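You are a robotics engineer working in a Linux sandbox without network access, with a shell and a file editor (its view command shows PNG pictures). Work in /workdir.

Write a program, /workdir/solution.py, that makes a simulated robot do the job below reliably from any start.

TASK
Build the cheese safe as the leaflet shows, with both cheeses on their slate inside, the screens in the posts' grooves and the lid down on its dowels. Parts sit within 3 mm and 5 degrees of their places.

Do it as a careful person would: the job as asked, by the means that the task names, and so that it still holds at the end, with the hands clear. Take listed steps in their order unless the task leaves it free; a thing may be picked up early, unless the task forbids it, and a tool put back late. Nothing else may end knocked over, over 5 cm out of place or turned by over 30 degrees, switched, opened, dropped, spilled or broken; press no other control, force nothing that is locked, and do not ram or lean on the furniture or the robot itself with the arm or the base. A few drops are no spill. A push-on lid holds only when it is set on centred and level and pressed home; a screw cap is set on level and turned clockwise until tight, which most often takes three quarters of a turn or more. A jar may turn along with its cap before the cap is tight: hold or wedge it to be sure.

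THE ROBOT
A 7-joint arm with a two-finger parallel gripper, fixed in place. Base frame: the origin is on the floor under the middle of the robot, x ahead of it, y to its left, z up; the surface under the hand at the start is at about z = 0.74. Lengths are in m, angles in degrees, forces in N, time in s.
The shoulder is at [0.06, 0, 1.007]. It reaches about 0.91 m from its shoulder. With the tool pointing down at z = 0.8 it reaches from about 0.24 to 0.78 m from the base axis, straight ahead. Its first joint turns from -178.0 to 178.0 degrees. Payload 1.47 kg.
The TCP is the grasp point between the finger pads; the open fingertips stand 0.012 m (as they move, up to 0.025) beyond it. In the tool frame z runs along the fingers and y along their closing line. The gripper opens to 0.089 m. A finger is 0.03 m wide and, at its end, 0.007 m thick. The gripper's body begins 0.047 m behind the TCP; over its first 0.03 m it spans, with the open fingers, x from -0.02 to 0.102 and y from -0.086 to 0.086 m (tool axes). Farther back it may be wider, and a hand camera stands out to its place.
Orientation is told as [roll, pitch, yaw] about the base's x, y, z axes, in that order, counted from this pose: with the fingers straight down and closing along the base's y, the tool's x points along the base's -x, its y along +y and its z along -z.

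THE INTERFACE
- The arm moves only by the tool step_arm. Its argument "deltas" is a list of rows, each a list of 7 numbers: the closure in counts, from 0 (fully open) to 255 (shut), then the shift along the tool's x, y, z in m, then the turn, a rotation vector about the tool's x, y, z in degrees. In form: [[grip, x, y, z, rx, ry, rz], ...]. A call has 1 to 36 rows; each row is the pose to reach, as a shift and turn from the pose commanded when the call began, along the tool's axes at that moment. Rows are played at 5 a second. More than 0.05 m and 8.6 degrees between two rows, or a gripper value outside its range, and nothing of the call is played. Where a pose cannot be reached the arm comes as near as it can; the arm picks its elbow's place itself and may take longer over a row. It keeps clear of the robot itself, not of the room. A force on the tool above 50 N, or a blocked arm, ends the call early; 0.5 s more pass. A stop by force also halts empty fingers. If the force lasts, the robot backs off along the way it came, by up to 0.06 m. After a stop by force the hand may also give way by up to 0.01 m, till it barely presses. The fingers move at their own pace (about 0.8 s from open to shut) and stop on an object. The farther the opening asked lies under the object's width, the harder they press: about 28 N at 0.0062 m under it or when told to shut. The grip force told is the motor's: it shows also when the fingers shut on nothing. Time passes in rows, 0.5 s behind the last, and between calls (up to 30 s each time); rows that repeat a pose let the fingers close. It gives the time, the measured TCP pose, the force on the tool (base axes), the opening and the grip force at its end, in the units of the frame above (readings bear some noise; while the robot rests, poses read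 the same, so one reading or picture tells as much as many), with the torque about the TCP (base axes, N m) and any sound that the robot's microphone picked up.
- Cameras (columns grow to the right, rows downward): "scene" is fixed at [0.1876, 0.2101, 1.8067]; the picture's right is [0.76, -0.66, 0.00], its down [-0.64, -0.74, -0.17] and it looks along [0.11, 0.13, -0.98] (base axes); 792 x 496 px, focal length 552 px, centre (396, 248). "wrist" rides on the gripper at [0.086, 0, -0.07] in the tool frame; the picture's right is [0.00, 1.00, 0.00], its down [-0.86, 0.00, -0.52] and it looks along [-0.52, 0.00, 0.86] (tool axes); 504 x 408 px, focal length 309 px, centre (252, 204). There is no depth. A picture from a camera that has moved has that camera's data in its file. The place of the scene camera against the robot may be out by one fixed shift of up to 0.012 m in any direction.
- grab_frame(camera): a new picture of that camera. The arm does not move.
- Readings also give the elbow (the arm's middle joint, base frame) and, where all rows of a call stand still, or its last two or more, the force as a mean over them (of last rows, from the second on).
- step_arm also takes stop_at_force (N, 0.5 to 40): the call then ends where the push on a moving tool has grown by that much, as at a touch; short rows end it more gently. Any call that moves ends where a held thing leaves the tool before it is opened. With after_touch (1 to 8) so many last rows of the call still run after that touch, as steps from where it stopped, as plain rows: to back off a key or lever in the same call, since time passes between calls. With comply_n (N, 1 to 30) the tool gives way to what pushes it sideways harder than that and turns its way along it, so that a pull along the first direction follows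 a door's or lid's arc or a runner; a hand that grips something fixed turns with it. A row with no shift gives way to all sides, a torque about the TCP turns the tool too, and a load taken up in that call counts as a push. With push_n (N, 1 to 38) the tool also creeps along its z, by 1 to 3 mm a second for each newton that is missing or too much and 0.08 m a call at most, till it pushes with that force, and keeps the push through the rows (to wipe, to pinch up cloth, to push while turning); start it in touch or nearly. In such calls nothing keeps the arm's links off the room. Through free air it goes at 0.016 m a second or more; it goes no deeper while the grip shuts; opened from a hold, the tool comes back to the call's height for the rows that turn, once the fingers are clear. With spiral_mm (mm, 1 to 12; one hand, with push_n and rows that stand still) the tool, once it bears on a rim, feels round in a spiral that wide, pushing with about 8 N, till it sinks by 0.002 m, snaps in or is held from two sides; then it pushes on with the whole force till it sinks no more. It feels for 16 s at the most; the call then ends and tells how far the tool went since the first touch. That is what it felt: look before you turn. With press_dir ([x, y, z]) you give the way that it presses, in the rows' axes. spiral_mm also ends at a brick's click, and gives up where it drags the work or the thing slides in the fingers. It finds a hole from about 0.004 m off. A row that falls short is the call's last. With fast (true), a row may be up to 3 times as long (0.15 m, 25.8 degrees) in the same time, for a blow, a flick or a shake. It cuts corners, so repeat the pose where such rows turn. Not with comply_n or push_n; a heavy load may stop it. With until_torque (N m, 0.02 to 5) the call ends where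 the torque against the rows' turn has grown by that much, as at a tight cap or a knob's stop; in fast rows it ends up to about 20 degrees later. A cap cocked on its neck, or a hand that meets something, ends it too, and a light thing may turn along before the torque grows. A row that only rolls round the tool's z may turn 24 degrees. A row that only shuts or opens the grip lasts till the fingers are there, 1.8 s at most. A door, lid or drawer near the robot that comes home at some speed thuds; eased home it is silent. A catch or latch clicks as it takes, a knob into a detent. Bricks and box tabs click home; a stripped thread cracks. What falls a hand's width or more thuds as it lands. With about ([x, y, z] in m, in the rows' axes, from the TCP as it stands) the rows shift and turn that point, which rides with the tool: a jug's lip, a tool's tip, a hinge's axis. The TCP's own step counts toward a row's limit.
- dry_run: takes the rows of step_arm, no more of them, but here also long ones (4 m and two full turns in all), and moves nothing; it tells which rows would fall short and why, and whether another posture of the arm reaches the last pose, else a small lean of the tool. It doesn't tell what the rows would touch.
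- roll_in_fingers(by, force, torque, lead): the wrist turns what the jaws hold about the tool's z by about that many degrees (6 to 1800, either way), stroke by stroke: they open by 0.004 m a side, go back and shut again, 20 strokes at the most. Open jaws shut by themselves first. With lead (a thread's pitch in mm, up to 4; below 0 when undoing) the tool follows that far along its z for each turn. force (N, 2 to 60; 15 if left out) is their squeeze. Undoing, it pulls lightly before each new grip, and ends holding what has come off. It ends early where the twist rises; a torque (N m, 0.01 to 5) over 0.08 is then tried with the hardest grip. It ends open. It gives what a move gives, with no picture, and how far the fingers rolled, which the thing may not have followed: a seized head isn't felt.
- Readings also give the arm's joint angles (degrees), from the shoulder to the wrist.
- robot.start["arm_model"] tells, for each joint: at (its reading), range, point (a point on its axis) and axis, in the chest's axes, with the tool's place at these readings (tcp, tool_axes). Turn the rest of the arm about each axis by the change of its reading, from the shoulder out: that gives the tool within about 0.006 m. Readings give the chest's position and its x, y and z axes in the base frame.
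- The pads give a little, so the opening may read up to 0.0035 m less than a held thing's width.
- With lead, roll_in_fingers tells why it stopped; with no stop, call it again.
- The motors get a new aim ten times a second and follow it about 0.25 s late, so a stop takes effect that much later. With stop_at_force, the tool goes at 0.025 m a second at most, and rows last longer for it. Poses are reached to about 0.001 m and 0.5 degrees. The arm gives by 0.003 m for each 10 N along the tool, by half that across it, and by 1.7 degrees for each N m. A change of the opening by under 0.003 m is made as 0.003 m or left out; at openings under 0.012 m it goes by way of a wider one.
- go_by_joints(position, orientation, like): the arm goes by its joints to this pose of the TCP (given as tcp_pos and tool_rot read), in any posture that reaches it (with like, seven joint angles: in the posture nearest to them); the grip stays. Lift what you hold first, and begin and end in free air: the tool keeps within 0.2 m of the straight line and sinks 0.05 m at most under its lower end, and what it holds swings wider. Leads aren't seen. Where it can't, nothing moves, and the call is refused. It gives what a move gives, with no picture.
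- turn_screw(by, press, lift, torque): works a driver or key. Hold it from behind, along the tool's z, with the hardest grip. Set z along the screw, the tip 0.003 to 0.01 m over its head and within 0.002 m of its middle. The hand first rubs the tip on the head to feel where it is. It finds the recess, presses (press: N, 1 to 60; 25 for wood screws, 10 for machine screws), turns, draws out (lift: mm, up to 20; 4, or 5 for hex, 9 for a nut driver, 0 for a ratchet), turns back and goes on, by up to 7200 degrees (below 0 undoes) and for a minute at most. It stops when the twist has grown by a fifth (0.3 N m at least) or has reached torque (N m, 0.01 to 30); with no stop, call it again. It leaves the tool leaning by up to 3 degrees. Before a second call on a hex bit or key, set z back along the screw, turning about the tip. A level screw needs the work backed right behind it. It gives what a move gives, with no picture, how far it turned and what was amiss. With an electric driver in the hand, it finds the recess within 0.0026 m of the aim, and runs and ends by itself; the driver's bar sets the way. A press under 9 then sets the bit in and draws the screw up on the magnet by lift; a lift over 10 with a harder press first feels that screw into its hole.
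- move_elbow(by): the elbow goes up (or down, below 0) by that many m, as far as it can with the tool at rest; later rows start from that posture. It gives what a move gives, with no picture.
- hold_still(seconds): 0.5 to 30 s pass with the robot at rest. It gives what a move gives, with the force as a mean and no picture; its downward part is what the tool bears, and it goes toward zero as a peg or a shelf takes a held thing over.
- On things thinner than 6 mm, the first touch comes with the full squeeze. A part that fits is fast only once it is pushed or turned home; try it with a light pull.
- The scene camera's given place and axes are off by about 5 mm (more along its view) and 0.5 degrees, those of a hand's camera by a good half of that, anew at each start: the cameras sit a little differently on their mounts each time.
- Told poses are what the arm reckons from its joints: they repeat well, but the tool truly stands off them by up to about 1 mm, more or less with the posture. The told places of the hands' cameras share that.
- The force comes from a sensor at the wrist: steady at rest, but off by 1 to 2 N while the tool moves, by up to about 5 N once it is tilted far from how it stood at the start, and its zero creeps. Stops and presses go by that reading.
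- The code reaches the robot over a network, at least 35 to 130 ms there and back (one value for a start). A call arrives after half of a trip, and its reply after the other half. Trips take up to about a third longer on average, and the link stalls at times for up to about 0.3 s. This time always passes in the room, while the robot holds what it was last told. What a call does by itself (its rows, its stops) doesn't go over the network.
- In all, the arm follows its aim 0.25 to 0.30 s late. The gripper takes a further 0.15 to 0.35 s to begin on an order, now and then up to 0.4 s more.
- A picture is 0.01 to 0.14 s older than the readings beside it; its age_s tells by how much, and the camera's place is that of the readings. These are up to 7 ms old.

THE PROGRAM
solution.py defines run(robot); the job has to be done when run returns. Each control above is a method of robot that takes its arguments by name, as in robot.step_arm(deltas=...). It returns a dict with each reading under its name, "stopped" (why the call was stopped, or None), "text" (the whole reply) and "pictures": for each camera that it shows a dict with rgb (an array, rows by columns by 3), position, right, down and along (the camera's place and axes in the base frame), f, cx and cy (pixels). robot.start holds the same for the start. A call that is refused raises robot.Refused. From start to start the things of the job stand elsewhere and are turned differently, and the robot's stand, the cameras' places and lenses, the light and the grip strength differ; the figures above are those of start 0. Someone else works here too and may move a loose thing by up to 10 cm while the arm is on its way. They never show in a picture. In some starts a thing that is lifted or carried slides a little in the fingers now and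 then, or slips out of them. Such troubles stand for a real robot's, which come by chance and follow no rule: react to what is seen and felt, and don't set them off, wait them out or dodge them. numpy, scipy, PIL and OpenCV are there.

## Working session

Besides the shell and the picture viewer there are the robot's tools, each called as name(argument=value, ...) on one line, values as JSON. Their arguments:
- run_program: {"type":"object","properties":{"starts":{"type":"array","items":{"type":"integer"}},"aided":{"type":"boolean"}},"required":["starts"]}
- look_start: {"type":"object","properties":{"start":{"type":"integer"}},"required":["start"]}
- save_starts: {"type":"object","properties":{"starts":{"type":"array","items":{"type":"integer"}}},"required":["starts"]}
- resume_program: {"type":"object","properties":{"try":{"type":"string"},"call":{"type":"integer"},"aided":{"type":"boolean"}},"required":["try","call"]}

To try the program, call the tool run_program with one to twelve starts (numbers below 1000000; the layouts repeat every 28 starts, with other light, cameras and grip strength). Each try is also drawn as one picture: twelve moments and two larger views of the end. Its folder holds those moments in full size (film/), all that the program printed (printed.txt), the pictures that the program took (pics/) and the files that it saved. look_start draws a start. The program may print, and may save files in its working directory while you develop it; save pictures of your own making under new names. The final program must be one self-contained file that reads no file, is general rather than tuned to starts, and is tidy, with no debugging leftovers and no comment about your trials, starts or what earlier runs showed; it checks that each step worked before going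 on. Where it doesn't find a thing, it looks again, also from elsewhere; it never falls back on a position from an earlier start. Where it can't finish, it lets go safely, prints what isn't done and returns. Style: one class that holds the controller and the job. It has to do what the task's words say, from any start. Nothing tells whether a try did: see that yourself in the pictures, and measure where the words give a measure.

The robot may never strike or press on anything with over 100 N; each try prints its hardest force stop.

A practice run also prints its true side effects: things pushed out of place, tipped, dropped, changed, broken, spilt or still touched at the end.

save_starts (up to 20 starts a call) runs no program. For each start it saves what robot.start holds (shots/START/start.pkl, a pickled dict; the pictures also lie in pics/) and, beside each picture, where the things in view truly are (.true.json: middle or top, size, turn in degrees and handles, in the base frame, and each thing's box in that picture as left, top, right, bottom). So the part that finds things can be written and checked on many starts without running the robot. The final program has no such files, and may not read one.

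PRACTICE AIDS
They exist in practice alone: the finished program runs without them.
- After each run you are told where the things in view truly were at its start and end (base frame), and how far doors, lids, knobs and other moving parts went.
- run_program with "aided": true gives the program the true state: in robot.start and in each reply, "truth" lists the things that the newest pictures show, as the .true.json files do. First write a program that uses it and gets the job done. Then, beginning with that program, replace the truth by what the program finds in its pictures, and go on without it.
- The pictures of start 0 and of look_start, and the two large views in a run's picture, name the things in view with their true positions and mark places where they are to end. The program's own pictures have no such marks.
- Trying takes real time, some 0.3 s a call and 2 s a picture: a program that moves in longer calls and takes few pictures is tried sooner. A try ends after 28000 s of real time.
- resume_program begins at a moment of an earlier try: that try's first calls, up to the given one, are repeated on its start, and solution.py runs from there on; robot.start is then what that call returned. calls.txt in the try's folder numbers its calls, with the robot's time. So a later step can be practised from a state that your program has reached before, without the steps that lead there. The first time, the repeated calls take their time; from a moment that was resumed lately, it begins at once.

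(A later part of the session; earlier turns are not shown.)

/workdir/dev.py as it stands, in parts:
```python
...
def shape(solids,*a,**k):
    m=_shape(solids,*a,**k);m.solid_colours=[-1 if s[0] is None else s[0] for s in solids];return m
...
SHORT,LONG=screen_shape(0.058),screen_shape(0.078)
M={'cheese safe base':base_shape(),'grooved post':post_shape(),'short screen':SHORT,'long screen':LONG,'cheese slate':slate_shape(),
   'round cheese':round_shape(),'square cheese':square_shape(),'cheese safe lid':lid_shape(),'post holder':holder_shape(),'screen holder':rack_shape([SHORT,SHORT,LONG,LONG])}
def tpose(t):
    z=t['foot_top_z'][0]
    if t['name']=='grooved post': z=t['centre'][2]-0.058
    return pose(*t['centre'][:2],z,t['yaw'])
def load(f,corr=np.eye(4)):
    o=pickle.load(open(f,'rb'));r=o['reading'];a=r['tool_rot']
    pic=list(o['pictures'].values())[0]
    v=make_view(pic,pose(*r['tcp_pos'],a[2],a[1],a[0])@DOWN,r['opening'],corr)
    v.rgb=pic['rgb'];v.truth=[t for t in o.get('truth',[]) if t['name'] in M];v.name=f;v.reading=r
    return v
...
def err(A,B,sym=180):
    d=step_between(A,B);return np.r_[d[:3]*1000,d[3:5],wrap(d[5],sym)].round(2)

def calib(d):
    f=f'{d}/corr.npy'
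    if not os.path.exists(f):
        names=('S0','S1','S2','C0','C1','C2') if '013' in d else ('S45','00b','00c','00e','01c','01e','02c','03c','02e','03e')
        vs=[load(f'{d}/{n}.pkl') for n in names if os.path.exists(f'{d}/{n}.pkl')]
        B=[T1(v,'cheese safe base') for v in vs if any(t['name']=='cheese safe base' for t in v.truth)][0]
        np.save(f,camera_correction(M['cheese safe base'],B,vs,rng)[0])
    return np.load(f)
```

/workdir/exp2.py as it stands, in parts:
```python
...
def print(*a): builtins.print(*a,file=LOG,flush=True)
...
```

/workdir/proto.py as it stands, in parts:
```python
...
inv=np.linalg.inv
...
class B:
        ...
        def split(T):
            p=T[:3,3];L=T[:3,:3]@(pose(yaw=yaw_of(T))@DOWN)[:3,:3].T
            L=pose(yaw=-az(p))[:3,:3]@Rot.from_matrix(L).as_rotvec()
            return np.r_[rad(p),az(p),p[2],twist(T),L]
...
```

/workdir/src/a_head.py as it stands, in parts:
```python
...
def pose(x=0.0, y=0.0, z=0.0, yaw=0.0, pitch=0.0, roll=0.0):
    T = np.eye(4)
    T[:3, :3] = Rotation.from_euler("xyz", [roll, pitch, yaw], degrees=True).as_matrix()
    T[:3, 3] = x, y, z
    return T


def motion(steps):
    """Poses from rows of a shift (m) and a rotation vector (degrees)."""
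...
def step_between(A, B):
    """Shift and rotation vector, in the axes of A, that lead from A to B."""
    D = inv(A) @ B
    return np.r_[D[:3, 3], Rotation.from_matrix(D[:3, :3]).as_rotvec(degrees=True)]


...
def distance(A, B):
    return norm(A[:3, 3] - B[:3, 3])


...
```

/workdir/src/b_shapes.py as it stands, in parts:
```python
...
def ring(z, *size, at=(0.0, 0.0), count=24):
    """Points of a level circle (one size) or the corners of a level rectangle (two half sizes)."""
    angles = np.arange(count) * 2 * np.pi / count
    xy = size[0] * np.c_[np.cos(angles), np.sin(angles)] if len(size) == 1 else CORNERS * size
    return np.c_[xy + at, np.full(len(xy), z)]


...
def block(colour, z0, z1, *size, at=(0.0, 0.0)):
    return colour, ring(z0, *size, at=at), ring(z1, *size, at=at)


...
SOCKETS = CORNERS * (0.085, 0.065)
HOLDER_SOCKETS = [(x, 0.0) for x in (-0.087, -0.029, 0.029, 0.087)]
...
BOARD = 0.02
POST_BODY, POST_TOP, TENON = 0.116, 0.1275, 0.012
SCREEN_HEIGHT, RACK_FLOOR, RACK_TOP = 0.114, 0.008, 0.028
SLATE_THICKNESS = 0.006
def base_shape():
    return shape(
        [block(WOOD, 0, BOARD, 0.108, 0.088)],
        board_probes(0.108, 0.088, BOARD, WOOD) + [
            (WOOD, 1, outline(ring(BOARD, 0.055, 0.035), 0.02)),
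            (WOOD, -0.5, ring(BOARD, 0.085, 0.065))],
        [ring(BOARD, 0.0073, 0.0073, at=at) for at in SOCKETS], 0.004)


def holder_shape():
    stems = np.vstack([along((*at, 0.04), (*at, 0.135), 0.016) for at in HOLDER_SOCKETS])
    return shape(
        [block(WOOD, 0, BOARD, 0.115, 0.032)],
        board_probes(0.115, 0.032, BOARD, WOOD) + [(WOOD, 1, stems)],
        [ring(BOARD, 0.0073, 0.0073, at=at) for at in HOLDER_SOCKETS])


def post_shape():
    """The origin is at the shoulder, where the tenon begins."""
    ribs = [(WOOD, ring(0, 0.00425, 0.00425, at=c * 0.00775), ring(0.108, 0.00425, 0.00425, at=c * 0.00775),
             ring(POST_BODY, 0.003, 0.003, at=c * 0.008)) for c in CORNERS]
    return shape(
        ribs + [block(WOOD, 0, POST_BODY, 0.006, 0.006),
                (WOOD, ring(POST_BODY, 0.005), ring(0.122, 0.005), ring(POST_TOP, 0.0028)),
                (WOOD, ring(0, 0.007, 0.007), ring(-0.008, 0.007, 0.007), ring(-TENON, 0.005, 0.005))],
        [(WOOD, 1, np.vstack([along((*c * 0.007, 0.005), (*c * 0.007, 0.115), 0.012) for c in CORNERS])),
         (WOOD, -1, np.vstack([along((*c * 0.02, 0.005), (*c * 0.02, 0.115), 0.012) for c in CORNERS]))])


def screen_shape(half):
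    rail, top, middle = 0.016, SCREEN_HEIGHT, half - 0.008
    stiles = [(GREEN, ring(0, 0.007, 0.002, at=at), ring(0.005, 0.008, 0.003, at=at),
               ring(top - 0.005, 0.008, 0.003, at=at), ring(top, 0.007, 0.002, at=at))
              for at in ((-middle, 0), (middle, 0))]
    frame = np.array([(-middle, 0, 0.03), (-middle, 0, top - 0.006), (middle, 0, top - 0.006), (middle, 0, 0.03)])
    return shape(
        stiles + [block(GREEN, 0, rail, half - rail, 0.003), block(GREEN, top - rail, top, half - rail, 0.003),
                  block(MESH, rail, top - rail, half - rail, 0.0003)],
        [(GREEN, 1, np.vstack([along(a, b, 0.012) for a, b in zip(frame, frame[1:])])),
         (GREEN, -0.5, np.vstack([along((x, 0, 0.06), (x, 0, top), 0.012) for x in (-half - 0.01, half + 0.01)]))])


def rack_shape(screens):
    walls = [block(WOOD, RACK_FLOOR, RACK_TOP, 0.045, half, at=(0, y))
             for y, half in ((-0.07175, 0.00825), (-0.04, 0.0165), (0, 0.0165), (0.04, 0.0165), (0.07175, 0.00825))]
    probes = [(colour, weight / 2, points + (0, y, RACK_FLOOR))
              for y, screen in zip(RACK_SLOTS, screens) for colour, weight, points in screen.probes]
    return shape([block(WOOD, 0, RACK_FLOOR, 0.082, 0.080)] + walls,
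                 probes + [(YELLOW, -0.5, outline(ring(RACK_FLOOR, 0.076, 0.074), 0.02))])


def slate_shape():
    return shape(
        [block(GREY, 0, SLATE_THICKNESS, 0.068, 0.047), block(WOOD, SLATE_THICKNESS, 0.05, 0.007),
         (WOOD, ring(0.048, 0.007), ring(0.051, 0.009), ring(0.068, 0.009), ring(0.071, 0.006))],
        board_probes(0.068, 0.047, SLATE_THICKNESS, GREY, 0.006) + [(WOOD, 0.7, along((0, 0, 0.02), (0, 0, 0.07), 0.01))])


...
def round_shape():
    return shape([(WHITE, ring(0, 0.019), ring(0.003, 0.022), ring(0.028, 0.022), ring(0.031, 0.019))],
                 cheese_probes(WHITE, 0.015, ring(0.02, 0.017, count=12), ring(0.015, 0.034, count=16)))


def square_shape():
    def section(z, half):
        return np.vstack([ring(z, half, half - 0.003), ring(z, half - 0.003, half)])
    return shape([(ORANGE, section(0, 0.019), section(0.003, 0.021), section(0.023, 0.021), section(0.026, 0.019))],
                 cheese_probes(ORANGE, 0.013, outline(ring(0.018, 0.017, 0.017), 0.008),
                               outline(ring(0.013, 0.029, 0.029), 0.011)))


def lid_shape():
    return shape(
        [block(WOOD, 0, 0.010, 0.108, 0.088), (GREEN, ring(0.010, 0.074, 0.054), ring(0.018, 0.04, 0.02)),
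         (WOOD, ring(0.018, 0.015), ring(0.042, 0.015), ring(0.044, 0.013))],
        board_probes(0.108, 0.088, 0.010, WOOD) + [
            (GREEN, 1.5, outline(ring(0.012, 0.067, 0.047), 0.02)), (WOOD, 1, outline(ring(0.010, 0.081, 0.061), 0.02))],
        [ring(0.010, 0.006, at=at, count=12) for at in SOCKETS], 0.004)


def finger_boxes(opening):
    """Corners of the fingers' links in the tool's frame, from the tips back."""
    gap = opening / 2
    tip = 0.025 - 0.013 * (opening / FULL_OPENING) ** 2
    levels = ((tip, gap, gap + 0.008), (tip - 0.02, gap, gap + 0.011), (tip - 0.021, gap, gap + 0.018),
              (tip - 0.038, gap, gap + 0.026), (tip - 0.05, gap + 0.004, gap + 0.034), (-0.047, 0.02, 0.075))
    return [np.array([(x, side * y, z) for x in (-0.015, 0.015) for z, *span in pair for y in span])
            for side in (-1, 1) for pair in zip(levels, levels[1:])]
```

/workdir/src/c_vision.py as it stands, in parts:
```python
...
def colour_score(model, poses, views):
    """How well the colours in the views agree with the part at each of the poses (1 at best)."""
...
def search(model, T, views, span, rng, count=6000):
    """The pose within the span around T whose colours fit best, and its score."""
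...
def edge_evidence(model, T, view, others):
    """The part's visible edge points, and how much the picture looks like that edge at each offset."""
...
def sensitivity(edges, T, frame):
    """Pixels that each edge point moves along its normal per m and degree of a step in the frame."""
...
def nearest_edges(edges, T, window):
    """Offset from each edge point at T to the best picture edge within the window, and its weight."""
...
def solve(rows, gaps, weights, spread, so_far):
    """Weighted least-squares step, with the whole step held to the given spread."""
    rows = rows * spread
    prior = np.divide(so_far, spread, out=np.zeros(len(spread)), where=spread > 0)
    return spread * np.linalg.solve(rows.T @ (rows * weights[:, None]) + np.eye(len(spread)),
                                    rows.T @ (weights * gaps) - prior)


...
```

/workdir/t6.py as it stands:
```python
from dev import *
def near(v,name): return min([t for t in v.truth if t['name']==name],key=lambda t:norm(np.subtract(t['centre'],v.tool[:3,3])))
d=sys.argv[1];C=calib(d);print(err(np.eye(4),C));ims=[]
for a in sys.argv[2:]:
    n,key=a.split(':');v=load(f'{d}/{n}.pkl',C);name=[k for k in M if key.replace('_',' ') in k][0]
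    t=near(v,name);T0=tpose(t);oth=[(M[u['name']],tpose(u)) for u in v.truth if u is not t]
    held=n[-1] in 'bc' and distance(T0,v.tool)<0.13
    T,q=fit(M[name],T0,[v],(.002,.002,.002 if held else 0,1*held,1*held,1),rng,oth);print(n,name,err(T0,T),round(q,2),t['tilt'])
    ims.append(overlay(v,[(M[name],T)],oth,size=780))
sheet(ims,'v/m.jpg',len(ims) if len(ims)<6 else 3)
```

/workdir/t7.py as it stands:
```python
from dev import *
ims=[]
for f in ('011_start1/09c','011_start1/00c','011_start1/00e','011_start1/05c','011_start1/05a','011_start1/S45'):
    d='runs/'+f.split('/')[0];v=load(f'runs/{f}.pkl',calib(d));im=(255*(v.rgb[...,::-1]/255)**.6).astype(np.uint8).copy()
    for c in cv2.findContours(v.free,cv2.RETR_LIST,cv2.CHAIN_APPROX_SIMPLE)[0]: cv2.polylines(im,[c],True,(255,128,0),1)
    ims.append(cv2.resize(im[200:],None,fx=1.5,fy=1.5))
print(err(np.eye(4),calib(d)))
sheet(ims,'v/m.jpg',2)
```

View /workdir/v/m.jpg

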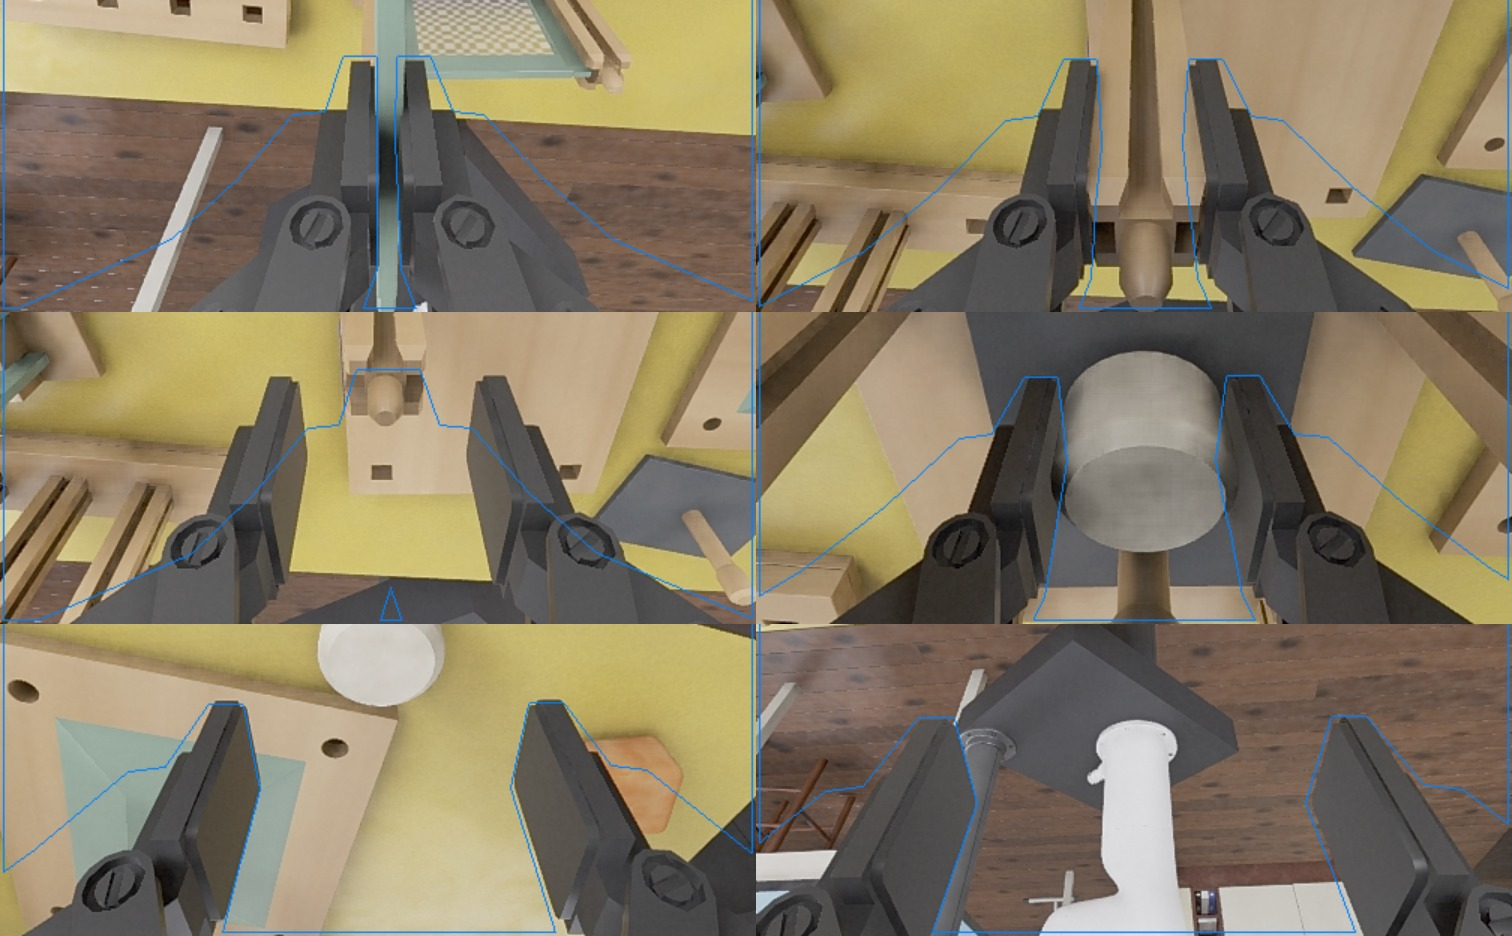

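```bash
cd /workdir && python - <<'EOF'
s=open('src/b_shapes.py').read()
a=s.index("    levels = ((tip, gap");b=s.index("    return [np.array([(x, side")
s=s[:a]+'''    levels = ((tip, gap, gap + 0.008), (tip - 0.04, gap, gap + 0.016), (tip - 0.052, gap + 0.002, gap + 0.021),
              (tip - 0.065, gap + 0.002, gap + 0.04))
'''+s[b:]
open('src/b_shapes.py','w').write(s)
s=open('dev.py').read()
s=s.replace("    pic=list(o['pictures']","    if f[-5]=='e' and r['opening']==0: r['opening']=[.045]*5+[.06]*2+[.022]*4+[.06];r['opening']=r['opening'][int(f[-7:-5])]\n    pic=list(o['pictures']")
open('dev.py','w').write(s)
EOF
rm -f runs/*/corr.npy; python t7.py; cp v/m.jpg v/m2.jpg; python t6.py runs/011_start1 00a:grooved 00c:grooved 00e:grooved 03a:grooved
```

```text
[-1.3  -1.32 -2.31  0.06 -0.1   0.06]
[-1.3  -1.32 -2.31  0.06 -0.1   0.06]
00a grooved post [-0.8   0.09  0.    0.    0.    0.54] 0.81 0
00c grooved post [ 0.04  0.23 -1.35  0.57  0.12  0.1 ] 0.77 1
00e grooved post [-0.5  -0.75 -0.    0.    0.   -0.11] 0.76 0
03a grooved post [-1.64 -0.63  0.    0.    0.    0.85] 0.79 0
```

View /workdir/v/m2.jpg

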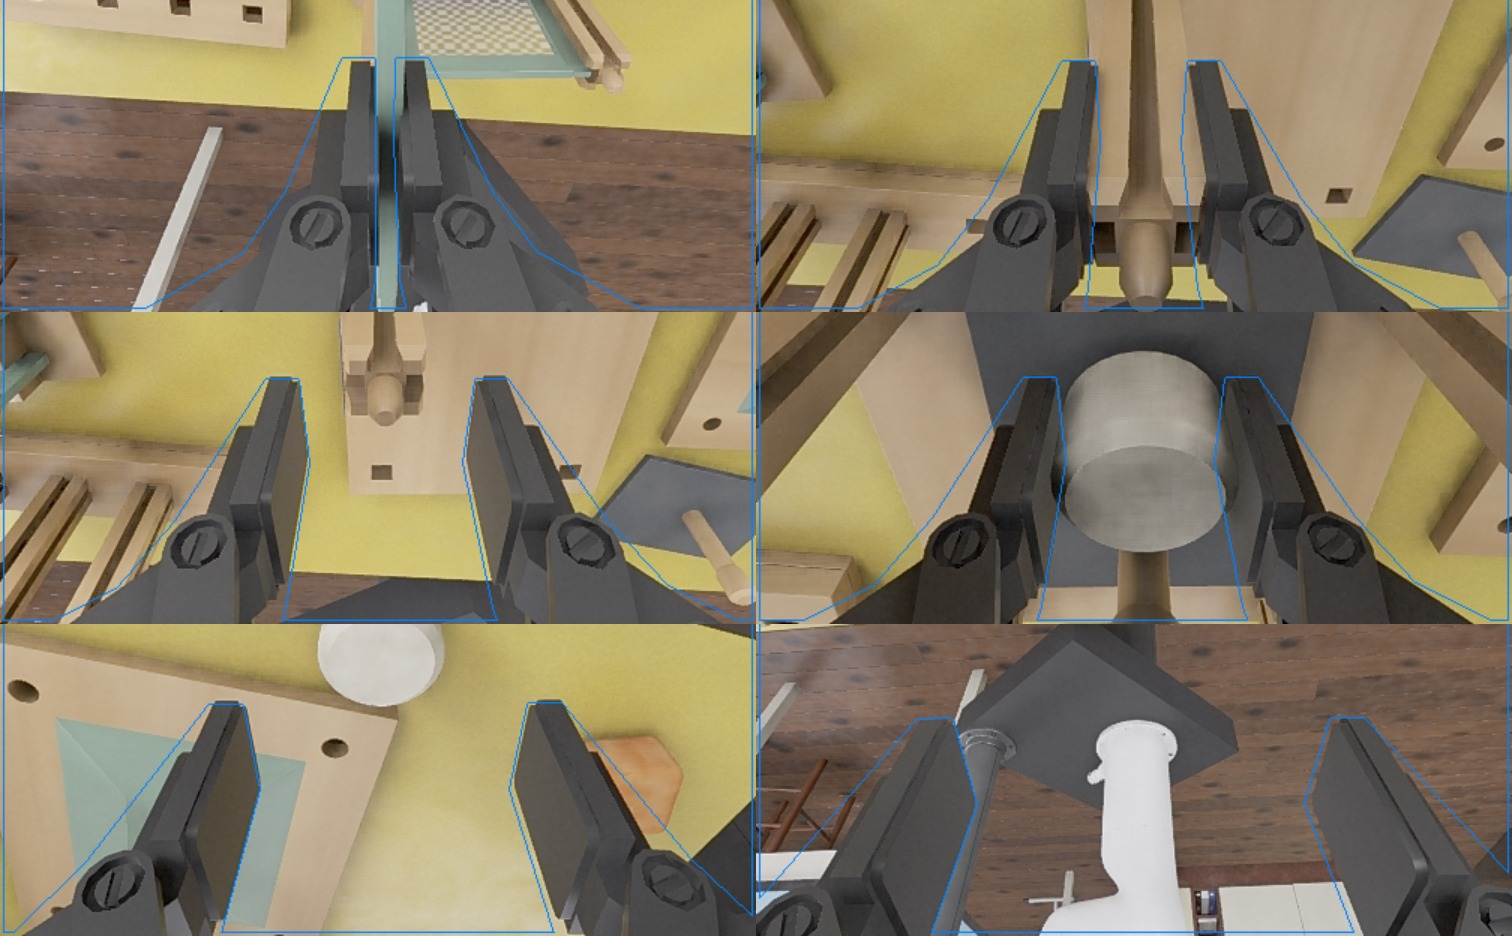

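View /workdir/v/m.jpg

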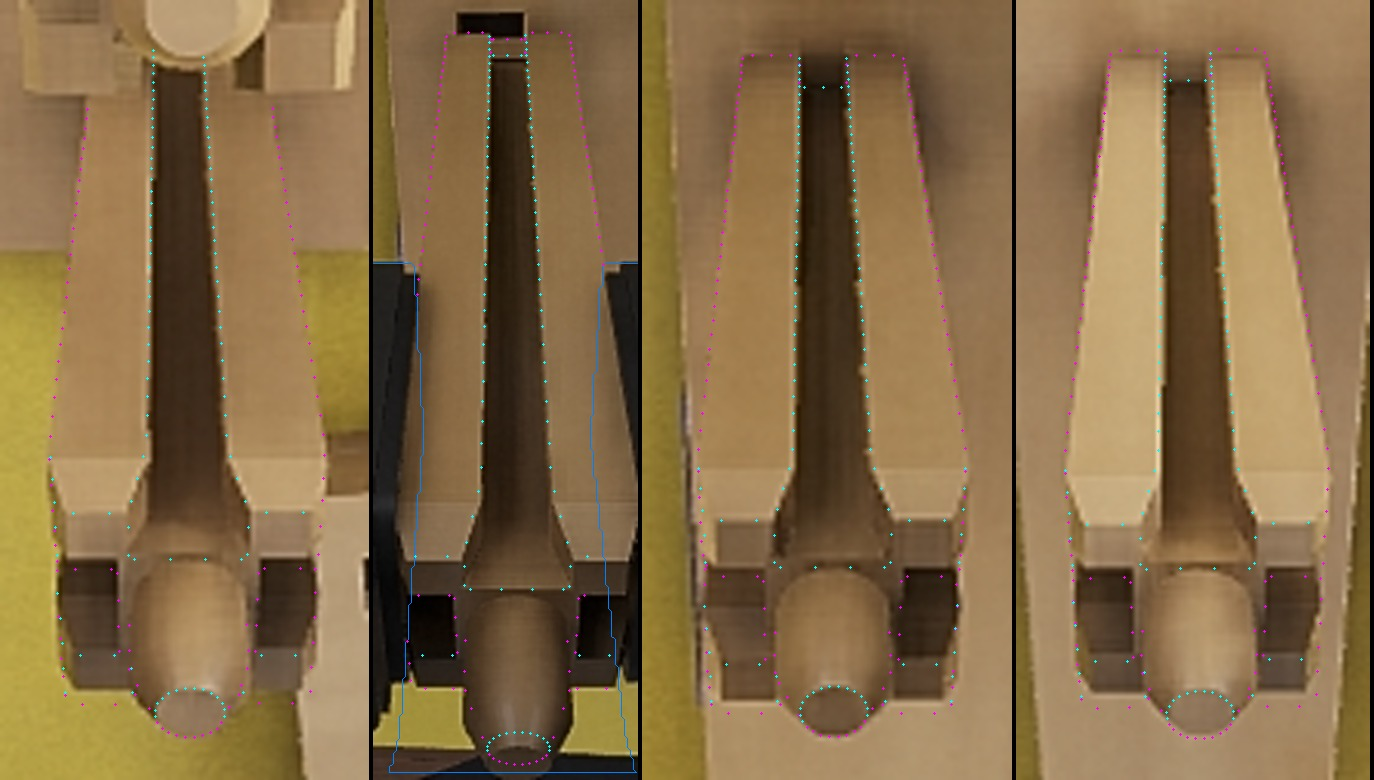

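```bash
cd /workdir && cat > t8.py <<'EOF'
from dev import *
from scipy.spatial import cKDTree
def near(v,name):
    c=[t for t in v.truth if t['name']==name and t['tilt']<2]
    return min(c,key=lambda t:norm(np.subtract(t['centre'],v.tool[:3,3]))) if c else None
def post(p):
    g,zt,top,ti,to,core,rd,zd,zdt,rt,half=p
    ribs=[(WOOD,ring(0,(half-g)/2,(half-g)/2,at=c*(half+g)/2),ring(zt,(half-g)/2,(half-g)/2,at=c*(half+g)/2),ring(top,(to-ti)/2,(to-ti)/2,at=c*(to+ti)/2)) for c in CORNERS]
    return shape(ribs+[block(WOOD,0,top,core,core),(WOOD,ring(top,rd),ring(zd,rd),ring(zdt,rt)),(WOOD, ring(0, 0.007, 0.007), ring(-0.008, 0.007, 0.007), ring(-TENON, 0.005, 0.005))],[],spacing=.002)
def screen(half0):
    def f(p):
        half,top,th,zt,dx,dy,rail,rw=p;mid=half-rw/2
        st=[(GREEN,ring(0,rw/2-dx,th-dy,at=at),ring(zt,rw/2,th,at=at),ring(top-zt,rw/2,th,at=at),ring(top,rw/2-dx,th-dy,at=at)) for at in((-mid,0),(mid,0))]
        return shape(st+[block(GREEN,0,rail,half-rw,th),block(GREEN,top-rail,top,half-rw,th),block(MESH,rail,top-rail,half-rw,.0003)],[])
    return f
def slate(p):
    a,b,t,rs,z1,rk,z2,z3,rt=p
    return shape([block(GREY,0,t,a,b),block(WOOD,t,z1+.001,rs),(WOOD,ring(z1-.003,rs),ring(z1,rk),ring(z2,rk),ring(z3,rt))],[])
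def rnd(p):
    r0,z0,r,z1,h,r1=p
    return shape([(WHITE,ring(0,r0),ring(z0,r),ring(z1,r),ring(h,r1))],[])
def sq(p):
    a,c,z0,z1,h,d=p
    sec=lambda z,half:np.vstack([ring(z,half,half-c),ring(z,half-c,half)])
    return shape([(ORANGE,sec(0,a-d),sec(z0,a),sec(z1,a),sec(h,a-d))],[])
def lid(p):
    a,b,t,ra,rb,ta,tb,tz,rk,z2,z3,rt,rh=p
    return shape([block(WOOD,0,t,a,b),(GREEN,ring(t,ra,rb),ring(tz,ta,tb)),(WOOD,ring(tz,rk),ring(z2,rk),ring(z3,rt))],[],[ring(t,rh,at=at,count=12) for at in SOCKETS],.004)
def rack(p):
    a,b,t,wa,wz,s,wb=p
    walls=[block(WOOD,t,wz,wa,h,at=(0,y)) for y,h in ((-(wb+.06+s)/2,(wb-.06-s)/2),(-.04,.02-s),(0,.02-s),(.04,.02-s),((wb+.06+s)/2,(wb-.06-s)/2))]
    return shape([block(WOOD,0,t,a,b)]+walls,[])
def holder(p):
    a,b,t,h,pi=p
    return shape([block(WOOD,0,t,a,b)],[],[ring(t,h,h,at=(x*pi,0)) for x in(-1.5,-.5,.5,1.5)])
def base(p):
    a,b,t,h,sx,sy=p
    return shape([block(WOOD,0,t,a,b)],[],[ring(t,h,h,at=at) for at in CORNERS*(sx,sy)],.004)
JOBS={'post':('grooved post',post,[3.5,108,116,5.3,10.5,6,5,122,127.5,2.8,12],'00a 01a 02a 03a 00e 01e 02e 03e 00c 02c 10e'),
 'short':('short screen',screen(0),[58,114,3,5,1,1,16,16],'07a 08a 07c 08c 07e 09e 10e 09c'),
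 'long':('long screen',screen(0),[78,114,3,5,1,1,16,16],'07a 08a 09a 10a 09c 10c 09e 10e'),
 'slate':('cheese slate',slate,[68,47,6,7,51,9,68,71,6],'04a 04e 05e 07c S15 04c'),
 'round':('round cheese',rnd,[19,3,22,28,31,19],'05a 05e 06e 07c 04a'),'square':('square cheese',sq,[21,3,3,23,26,2],'06a 06e 07c 09c 05a 04a'),
 'lid':('cheese safe lid',lid,[108,88,10,74,54,40,20,18,15,42,44,13,6],'11a 11c 04a 05a S15 S45 03b 10e'),
 'rack':('screen holder',rack,[82,80,8,45,28,3.5,80],'07a 08a 09a 10a 10b 09b'),'holder':('post holder',holder,[115,32,20,7.3,58],'03a 03b 02b 07a 01b'),
 'base':('cheese safe base',base,[108,88,20,7.3,85,65],'00b 00c 01c 00e 01e')}
for key in sys.argv[1:]:
    name,f,p,names=JOBS[key];p=np.array(p)/1000.;obs=[]
    for s in (1,2,3,4,8,10,11,12,13):
        d=f'runs/011_start{s}';C=calib(d)
        for n in names.split():
            if not os.path.exists(f'{d}/{n}.pkl'): continue
            v=load(f'{d}/{n}.pkl',C);t=near(v,name)
            if t is None: continue
            T0=tpose(t);held=n[-1]=='c' and distance(T0,v.tool)<.13 and T0[2,3]>.765
            sp=np.array([.002,.002,.002 if held else .0003,1 if held or key in('post','short','long') else 0,1 if held or key=='post' else 0,1])
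            oth=[(M[u['name']],tpose(u)) for u in v.truth if u is not t]
            T,q=fit(f(p),T0,[v],sp,rng,oth)
            if q>.5: obs.append([v,T,sp,oth,T0])
    for it in range(6):
        m=f(p);D=[]
        for k in range(len(p)):
            q=p.copy();q[k]+=1e-5;m2=f(q);dd,i=cKDTree(np.c_[m2.points,m2.faces.sum(1)*.001]).query(np.c_[m.points,m.faces.sum(1)*.001]);D.append(np.where(dd[:,None]<1e-4,m2.points[i]-m.points,0)/1e-5)
        D=np.array(D);tree=cKDTree(m.points);H=np.eye(len(p))/.002**2;g=np.zeros(len(p));keep=[];inl=[]
        for o in obs:
            v,T,sp,oth,T0=o;e=edge_evidence(m,T,v,oth)
            if e is None: continue
            gaps,w=nearest_edges(e,T,[3,2,2,1.5,1,1][it]);J=sensitivity(e,T,T);i=tree.query(e.points)[1]
            Jd=np.einsum('nk,pnk->np',J[:,:3],D[:,i]);A=J*sp;pr=np.divide(step_between(T0,T),sp,out=np.zeros(6),where=sp>0)
            Hp=inv(A.T@(A*w[:,None])+np.eye(6));B=A.T@(Jd*w[:,None]);gp=A.T@(w*gaps)-pr
            H+=Jd.T@(Jd*w[:,None])-B.T@Hp@B;g+=Jd.T@(w*gaps)-B.T@Hp@gp;keep.append((o,Hp,B,gp));inl.append(w.mean())
        dp=np.linalg.solve(H,g);p=p+dp
        for o,Hp,B,gp in keep: o[1]=o[1]@motion(o[2]*(Hp@(gp-B@dp)))
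        if it in(0,5): print(key,len(obs),(p*1000).round(2),round(np.mean(inl),3))
    print('   sd',(np.sqrt(np.diag(inv(H)))*1000).round(2),'pose err sd',np.std([err(o[4],o[1]) for o in obs],0).round(2))
EOF
(python t8.py post short long slate round > o1.txt 2>&1 &  python t8.py square lid rack holder base > o2.txt 2>&1; wait); cat o1.txt o2.txt
```

```text
post 98 [  3.27 108.09 114.55   5.26  10.57   6.     5.2  121.57 126.75   2.9   12.1 ] 0.342
post 98 [  3.25 109.57 114.98   5.19  10.27   6.     5.08 123.72 127.5    2.81  12.05] 0.314
   sd [0.01 0.13 0.08 0.02 0.02 2.   0.02 0.11 0.08 0.02 0.01] pose err sd [0.68 1.07 0.24 0.2  0.26 0.22]
short 65 [ 58.1  113.2    3.04   4.1    0.91   0.97  15.39  15.7 ] 0.538
short 65 [ 58.38 113.13   3.07   4.35   1.57   1.1   15.25  15.8 ] 0.462
   sd [0.14 0.2  0.01 0.25 0.13 0.03 0.08 0.14] pose err sd [0.79 0.99 0.31 0.27 0.1  0.25]
long 69 [ 79.01 112.62   2.99   3.66   1.31   0.97  15.8   16.19] 0.518
long 69 [ 78.98 112.94   3.01   3.53   2.47   1.11  15.52  16.23] 0.42
   sd [0.13 0.19 0.01 0.18 0.07 0.03 0.06 0.04] pose err sd [0.58 1.28 0.6  0.38 0.11 0.23]
slate 46 [67.77 46.73  5.6   7.1  51.41  9.06 68.03 71.23  6.06] 0.526
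slate 46 [67.81 46.77  5.41  7.11 52.81  9.13 68.02 71.12  6.04] 0.493
   sd [0.05 0.04 0.13 0.02 0.17 0.02 0.09 0.09 0.04] pose err sd [1.   0.69 0.25 0.1  0.04 0.37]
round 38 [19.82  2.46 22.25 26.2  30.54 18.48] 0.483
round 38 [19.55  2.62 22.25 26.18 30.75 18.21] 0.477
   sd [0.68 0.37 0.05 0.31 0.3  0.05] pose err sd [1.08 0.79 0.13 0.   0.   0.05]
square 42 [20.87  3.04  2.59 22.15 25.06  1.9 ] 0.384
square 42 [20.92  3.3   2.65 22.07 24.69  1.94] 0.318
   sd [0.04 0.07 0.28 0.25 0.24 0.07] pose err sd [0.89 0.85 0.1  0.   0.   0.2 ]
lid 48 [107.91  87.96   8.86  73.92  53.89  40.    20.    17.05  14.86  40.03  42.4   12.85   5.94] 0.588
lid 48 [107.92  87.96   8.96  73.9   53.87  40.    20.    18.66  14.99  39.54  42.32  12.71   5.95] 0.534
   sd [0.04 0.03 0.08 0.03 0.03 2.   2.   0.41 0.04 0.13 0.18 0.13 0.02] pose err sd [0.87 0.81 0.3  0.04 0.07 0.29]
rack 52 [82.06 79.85  7.87 44.87 28.08  3.26 79.85] 0.544
rack 52 [82.15 79.91  7.59 44.86 27.97  3.23 79.87] 0.483
   sd [0.03 0.04 0.12 0.02 0.09 0.01 0.03] pose err sd [1.18 0.96 0.34 0.   0.   0.26]
holder 45 [115.6   32.18  18.7    7.69  58.37] 0.698
holder 45 [115.69  32.19  18.63   7.76  58.38] 0.64
   sd [0.08 0.02 0.11 0.02 0.05] pose err sd [0.77 1.02 0.23 0.   0.   0.28]
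base 45 [108.59  88.47  18.85   7.12  85.55  65.39] 0.541
base 45 [108.64  88.5   18.82   7.11  85.57  65.42] 0.489
   sd [0.07 0.05 0.11 0.02 0.06 0.05] pose err sd [0.93 0.83 0.1  0.   0.   0.36]
```

```bash
cd /workdir && python - <<'EOF'
s=open('src/b_shapes.py').read()
s=s.replace("POST_BODY, POST_TOP, TENON = 0.116,","POST_BODY, POST_TOP, TENON = 0.115,")
s=s.replace('''ring(0, 0.00425, 0.00425, at=c * 0.00775), ring(0.108, 0.00425, 0.00425, at=c * 0.00775),
             ring(POST_BODY, 0.003, 0.003, at=c * 0.008))''','''ring(0, 0.0044, 0.0044, at=c * 0.00765), ring(0.1095, 0.0044, 0.0044, at=c * 0.00765),
             ring(POST_BODY, 0.0026, 0.0026, at=c * 0.00775))''')
s=s.replace("ring(0.122, 0.005), ring(POST_TOP","ring(0.1237, 0.005), ring(POST_TOP")
s=s.replace("[ring(BOARD, 0.0073, 0.0073, at=at) for at in SOCKETS]","[ring(BOARD, 0.0071, 0.0071, at=at) for at in SOCKETS]")
s=s.replace("[ring(BOARD, 0.0073, 0.0073, at=at) for at in HOLDER_SOCKETS]","[ring(BOARD, 0.0077, 0.0077, at=at) for at in HOLDER_SOCKETS]")
s=s.replace("SCREEN_HEIGHT, RACK_FLOOR, RACK_TOP = 0.114,","SCREEN_HEIGHT, RACK_FLOOR, RACK_TOP = 0.1137,")
s=s.replace('''ring(0, 0.007, 0.002, at=at), ring(0.005, 0.008, 0.003, at=at),
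               ring(top - 0.005, 0.008, 0.003, at=at), ring(top, 0.007, 0.002, at=at))''','''ring(0, 0.0065, 0.0019, at=at), ring(0.004, 0.008, 0.003, at=at),
               ring(top - 0.004, 0.008, 0.003, at=at), ring(top, 0.0065, 0.0019, at=at))''')
s=s.replace("((-0.07175, 0.00825), (-0.04, 0.0165), (0, 0.0165), (0.04, 0.0165), (0.07175, 0.00825))","((-0.0716, 0.0084), (-0.04, 0.0167), (0, 0.0167), (0.04, 0.0167), (0.0716, 0.0084))")
s=s.replace("ring(0.048, 0.007), ring(0.051, 0.009)","ring(0.0495, 0.007), ring(0.0525, 0.009)").replace("SLATE_THICKNESS, 0.05, 0.007","SLATE_THICKNESS, 0.051, 0.007")
s=s.replace("ring(0, 0.019), ring(0.003, 0.022), ring(0.028, 0.022), ring(0.031, 0.019)","ring(0, 0.0195), ring(0.0026, 0.0222), ring(0.0262, 0.0222), ring(0.031, 0.0182)")
s=s.replace("section(0.003, 0.021), section(0.023, 0.021), section(0.026, 0.019)","section(0.0026, 0.021), section(0.0222, 0.021), section(0.025, 0.019)")
s=s.replace("ring(0.042, 0.015), ring(0.044, 0.013)","ring(0.0405, 0.015), ring(0.0433, 0.0128)")
open('src/b_shapes.py','w').write(s)
EOF
cat > t9.py <<'EOF'
from dev import *
names=['cheese safe base','post holder','screen holder','cheese slate','round cheese','square cheese','cheese safe lid']
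sym=dict(zip(names,(180,180,360,180,1e-9,90,180)))
for d in sorted(glob.glob('runs/013*'))[int(sys.argv[1])::2]:
    vs=[load(f'{d}/{n}.pkl') for n in ('S0','S1','S2')];tr=sum([v.truth for v in vs+[load(f'{d}/C{k}.pkl') for k in range(3)]],[])
    print(d)
    for n in names:
        t=time.time();T,sc=search(M[n],pose(0.3,0.3,TABLE),vs,(0.55,0.55,0,0,0,180),rng,60000)
        tt=[u for u in tr if u['name']==n]
        if not tt: print('   ',n,'no truth',sc);continue
        T0=tpose(tt[0]);T2,q=fit(M[n],T,vs,(.004,.004,0,0,0,3),rng)
        print('    %-17s'%n,round(sc,2),'true %.2f'%colour_score(M[n],T0[None],vs)[0],err(T0,T,sym[n])[[0,1,5]],err(T0,T2,sym[n])[[0,1,5]],round(q,2),round(time.time()-t,1))
EOF
(python t9.py 0 > o1.txt 2>&1 &  python t9.py 1 > o2.txt 2>&1; wait); cat o1.txt o2.txt
```

```text
runs/013_start14
    cheese safe base  1.02 true 1.02 [ 1.01 -0.67  0.47] [0.64 1.71 0.35] 0.73 1.7
    post holder       0.91 true 0.76 [-2.65  3.91  0.11] [-3.04 -1.62 -0.35] 0.62 1.1
    screen holder     0.94 true 0.90 [ 0.52 -0.06  2.31] [-2.88  0.21  0.01] 0.79 2.0
    cheese slate      1.0 true 1.00 [-1.36 -2.41  0.23] [-1.24 -0.19 -0.35] 0.88 0.8
    round cheese      1.01 true 0.97 [ 2.95 -5.11 -0.  ] [-0.11 -0.18 -0.  ] 0.72 0.6
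    square cheese     1.01 true 1.01 [ 1.57 -4.84  0.03] [ 0.01 -0.71 -1.  ] 0.63 1.4
    cheese safe lid   1.01 true 1.01 [-2.16  1.82  0.14] [ 0.52  1.56 -0.  ] 0.83 2.1
runs/013_start16
    cheese safe base  0.95 true 0.74 [-1.29  8.08  0.69] [-4.71  6.83 -0.49] 0.52 1.9
    post holder       0.98 true 0.92 [-1.81 -6.3  -2.84] [-0.74 -7.73 -0.95] 0.48 1.4
    screen holder     0.96 true 0.83 [-3.56 -4.67  0.16] [-4.19 -3.02 -0.18] 0.49 2.9
    cheese slate      0.96 true 0.79 [-2.49 11.   -1.11] [-1.68  9.   -0.3 ] 0.8 0.7
    round cheese      0.8 true 0.48 [ 407.71 -172.42    0.  ] [ 412.61 -169.64   -0.  ] 0.4 0.7
    square cheese     0.72 true 0.60 [-3.66 -6.62 43.73] [ 2.83 -4.71 43.79] 0.39 1.1
    cheese safe lid   0.99 true 0.78 [-7.76  5.65 -1.46] [-5.24  7.79 -0.37] 0.64 1.9
runs/013_start18
    cheese safe base  1.0 true 0.95 [-2.04 -4.47 -0.82] [-2.11 -1.55 -0.32] 0.76 1.3
    post holder       0.96 true 0.91 [-2.93 -1.38 -2.04] [-1.99 -1.53  0.53] 0.62 1.2
    screen holder     0.96 true 0.94 [ 2.14 -0.65  0.19] [-2.81  0.78  0.07] 0.56 2.6
    cheese slate      1.0 true 0.96 [-3.58  1.61 -0.74] [-2.46  1.79 -0.09] 0.8 0.9
    round cheese      0.98 true 0.96 [-2.72 -6.16  0.  ] [ 1.19 -3.71 -0.  ] 0.88 0.7
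    square cheese     0.97 true 0.91 [0.08 6.1  6.03] [-0.51  2.46  2.48] 0.72 1.1
    cheese safe lid   0.97 true 0.94 [-3.51 -1.51  0.44] [-1.6   1.11  0.36] 0.81 1.7
runs/013_start20
    cheese safe base  0.85 true 1.00 [-12.13 -16.66 -89.59] [-17.04 -21.49  89.67] 0.4 1.2
    post holder       0.93 true 0.90 [ 5.86  8.31 -0.21] [-0.63  2.47 -0.43] 0.6 1.3
    screen holder     0.94 true 0.87 [3.56 0.55 3.57] [-0.17  2.69  0.4 ] 0.79 2.0
    cheese slate      1.0 true 0.93 [-4.85 -1.79 -0.5 ] [-2.89 -2.64  0.01] 0.96 0.7
    round cheese      1.01 true 1.00 [ 0.28 -6.69 -0.  ] [-1.5 -2.  -0. ] 0.82 0.7
    square cheese     0.99 true 0.94 [4.36 0.17 6.31] [ 2.96 -1.96  1.7 ] 0.75 1.1
    cheese safe lid   1.01 true 1.01 [ 0.7   3.43 -1.57] [2.41 2.24 0.01] 0.82 1.8
runs/013_start22
    cheese safe base  1.01 true 1.00 [-1.89 -0.96  1.23] [-2.14 -1.03  0.17] 0.75 1.3
    post holder       0.91 true 0.87 [-1.63  7.47 -1.41] [-3.12  1.59 -1.03] 0.56 1.2
    screen holder     0.96 true 0.94 [-0.62  1.28  0.76] [-2.81  1.16  0.08] 0.74 2.2
    cheese slate      0.97 true 0.85 [ 0.73  3.18 -1.33] [-1.82  2.97 -0.53] 0.83 0.9
    round cheese      1.0 true 0.99 [-6.95 -3.6  -0.  ] [-2.85  0.95 -0.  ] 0.95 0.8
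    square cheese     0.98 true 0.97 [ 0.02 -1.08  1.11] [-2.09  2.47 -0.09] 0.87 1.1
    cheese safe lid   1.01 true 1.01 [ 4.65  3.29 -0.31] [2.31 1.24 0.1 ] 0.89 1.7
runs/013_start15
    cheese safe base  0.97 true 0.90 [-3.96  1.62 -0.27] [-2.92  2.97  0.07] 0.68 1.3
    post holder       0.94 true 0.90 [-2.53  1.61  0.09] [ 2.13  3.34 -0.35] 0.61 1.2
    screen holder     1.0 true 0.89 [1.96 2.32 1.39] [ 2.32  2.64 -0.27] 0.64 2.0
    cheese slate      0.99 true 0.94 [ 0.81  1.87 -0.05] [2.16 1.84 0.09] 0.83 0.9
    round cheese      0.96 true 0.94 [-7.49 -5.27 -0.  ] [-3.45 -0.6   0.  ] 0.93 0.7
    square cheese     0.96 true 0.93 [ 1.21  1.19 -6.5 ] [ 0.43 -2.4  -4.3 ] 0.65 1.4
    cheese safe lid   0.91 true 0.90 [-0.48 -3.77  0.26] [-0.22 -2.92 -0.33] 0.76 2.1
runs/013_start17
    cheese safe base  1.01 true 0.99 [-0.28 -2.11 -0.39] [-1.44  0.12  0.1 ] 0.76 1.4
    post holder       0.88 true 0.71 [-15.11  -1.89  -0.94] [-14.29   0.79   0.01] 0.58 1.3
    screen holder     1.0 true 0.97 [ 8.08 -0.98  1.17] [ 1.41  1.5  -0.34] 0.72 2.3
    cheese slate      1.01 true 1.01 [ 1.98 -0.96 -2.93] [ 2.55 -1.91  0.03] 0.86 1.0
    round cheese      1.02 true 1.02 [ 0.49  2.51 -0.  ] [1.66 0.27 0.  ] 0.7 1.1
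    square cheese     1.0 true 0.96 [ 4.49 -2.19 -0.79] [ 2.27 -0.23 -1.24] 0.72 1.4
    cheese safe lid   1.02 true 1.01 [-2.53  3.41 -0.14] [-2.89 -0.55  0.04] 0.79 2.3
runs/013_start19
    cheese safe base  0.82 true 0.82 [-11.71  22.42 -89.18] [-13.09  23.14 -89.85] 0.29 1.8
    post holder       0.92 true 0.83 [ 2.07  8.47 -1.14] [-4.37  5.34  0.29] 0.59 1.5
    screen holder     0.99 true 0.82 [-3.15  2.86 -1.2 ] [-5.92  1.5  -0.14] 0.64 2.2
    cheese slate      0.98 true 0.83 [ 4.57  5.03 -2.07] [ 2.3   6.15 -0.7 ] 0.64 0.8
    round cheese      1.02 true 0.91 [-5.84 -3.1  -0.  ] [-7.28 -5.05  0.  ] 0.66 0.7
    square cheese     0.97 true 0.79 [-4.9  -4.26 -6.77] [-7.96 -7.44 -4.01] 0.57 1.1
    cheese safe lid   1.0 true 0.92 [-3.62  2.23 -0.3 ] [-0.89  4.99  0.19] 0.51 2.2
runs/013_start21
    cheese safe base  1.0 true 0.95 [ 6.06 -0.01 -0.15] [5.49 0.42 0.11] 0.83 1.5
    post holder       0.92 true 0.81 [-9.12  3.45 -1.2 ] [-6.75  6.   -0.4 ] 0.66 1.2
    screen holder     1.0 true 0.79 [6.13 3.93 0.47] [ 2.13  6.71 -0.11] 0.62 2.2
    cheese slate      0.96 true 0.90 [ 7.11  2.77 -1.11] [ 4.51  2.19 -0.02] 0.88 0.8
    round cheese      1.0 true 0.99 [0.43 3.42 0.  ] [ 5.36 -0.64  0.  ] 0.88 0.7
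    square cheese     0.88 true 0.84 [ 6.23 -2.85  4.3 ] [-3.23 -4.23  2.37] 0.7 1.0
    cheese safe lid   0.96 true 0.92 [ 8.12  3.22 -0.72] [ 5.53  4.72 -0.33] 0.95 1.6
runs/013_start23
    cheese safe base  1.01 true 1.01 [1.25 0.84 0.1 ] [-1.44  2.2   0.13] 0.89 1.4
    post holder       0.87 true 0.83 [12.41 -4.21  0.12] [ 6.46 -0.61  0.19] 0.56 1.1
    screen holder     0.99 true 0.97 [-2.84 -0.08  1.08] [-2.39 -0.94  0.46] 0.76 2.1
    cheese slate      1.01 true 1.00 [-0.55 -1.03  0.13] [ 2.09 -1.61  0.03] 0.88 0.8
    round cheese      1.02 true 1.02 [ 1.63 -2.61  0.  ] [ 0.4  -2.63 -0.  ] 0.93 0.7
    square cheese     0.98 true 0.95 [-4.33 -2.11 -1.11] [-2.24  0.79  0.7 ] 0.86 1.0
    cheese safe lid   1.02 true 1.01 [-0.04 -3.27  1.46] [ 0.01 -3.    0.53] 0.76 1.7
```

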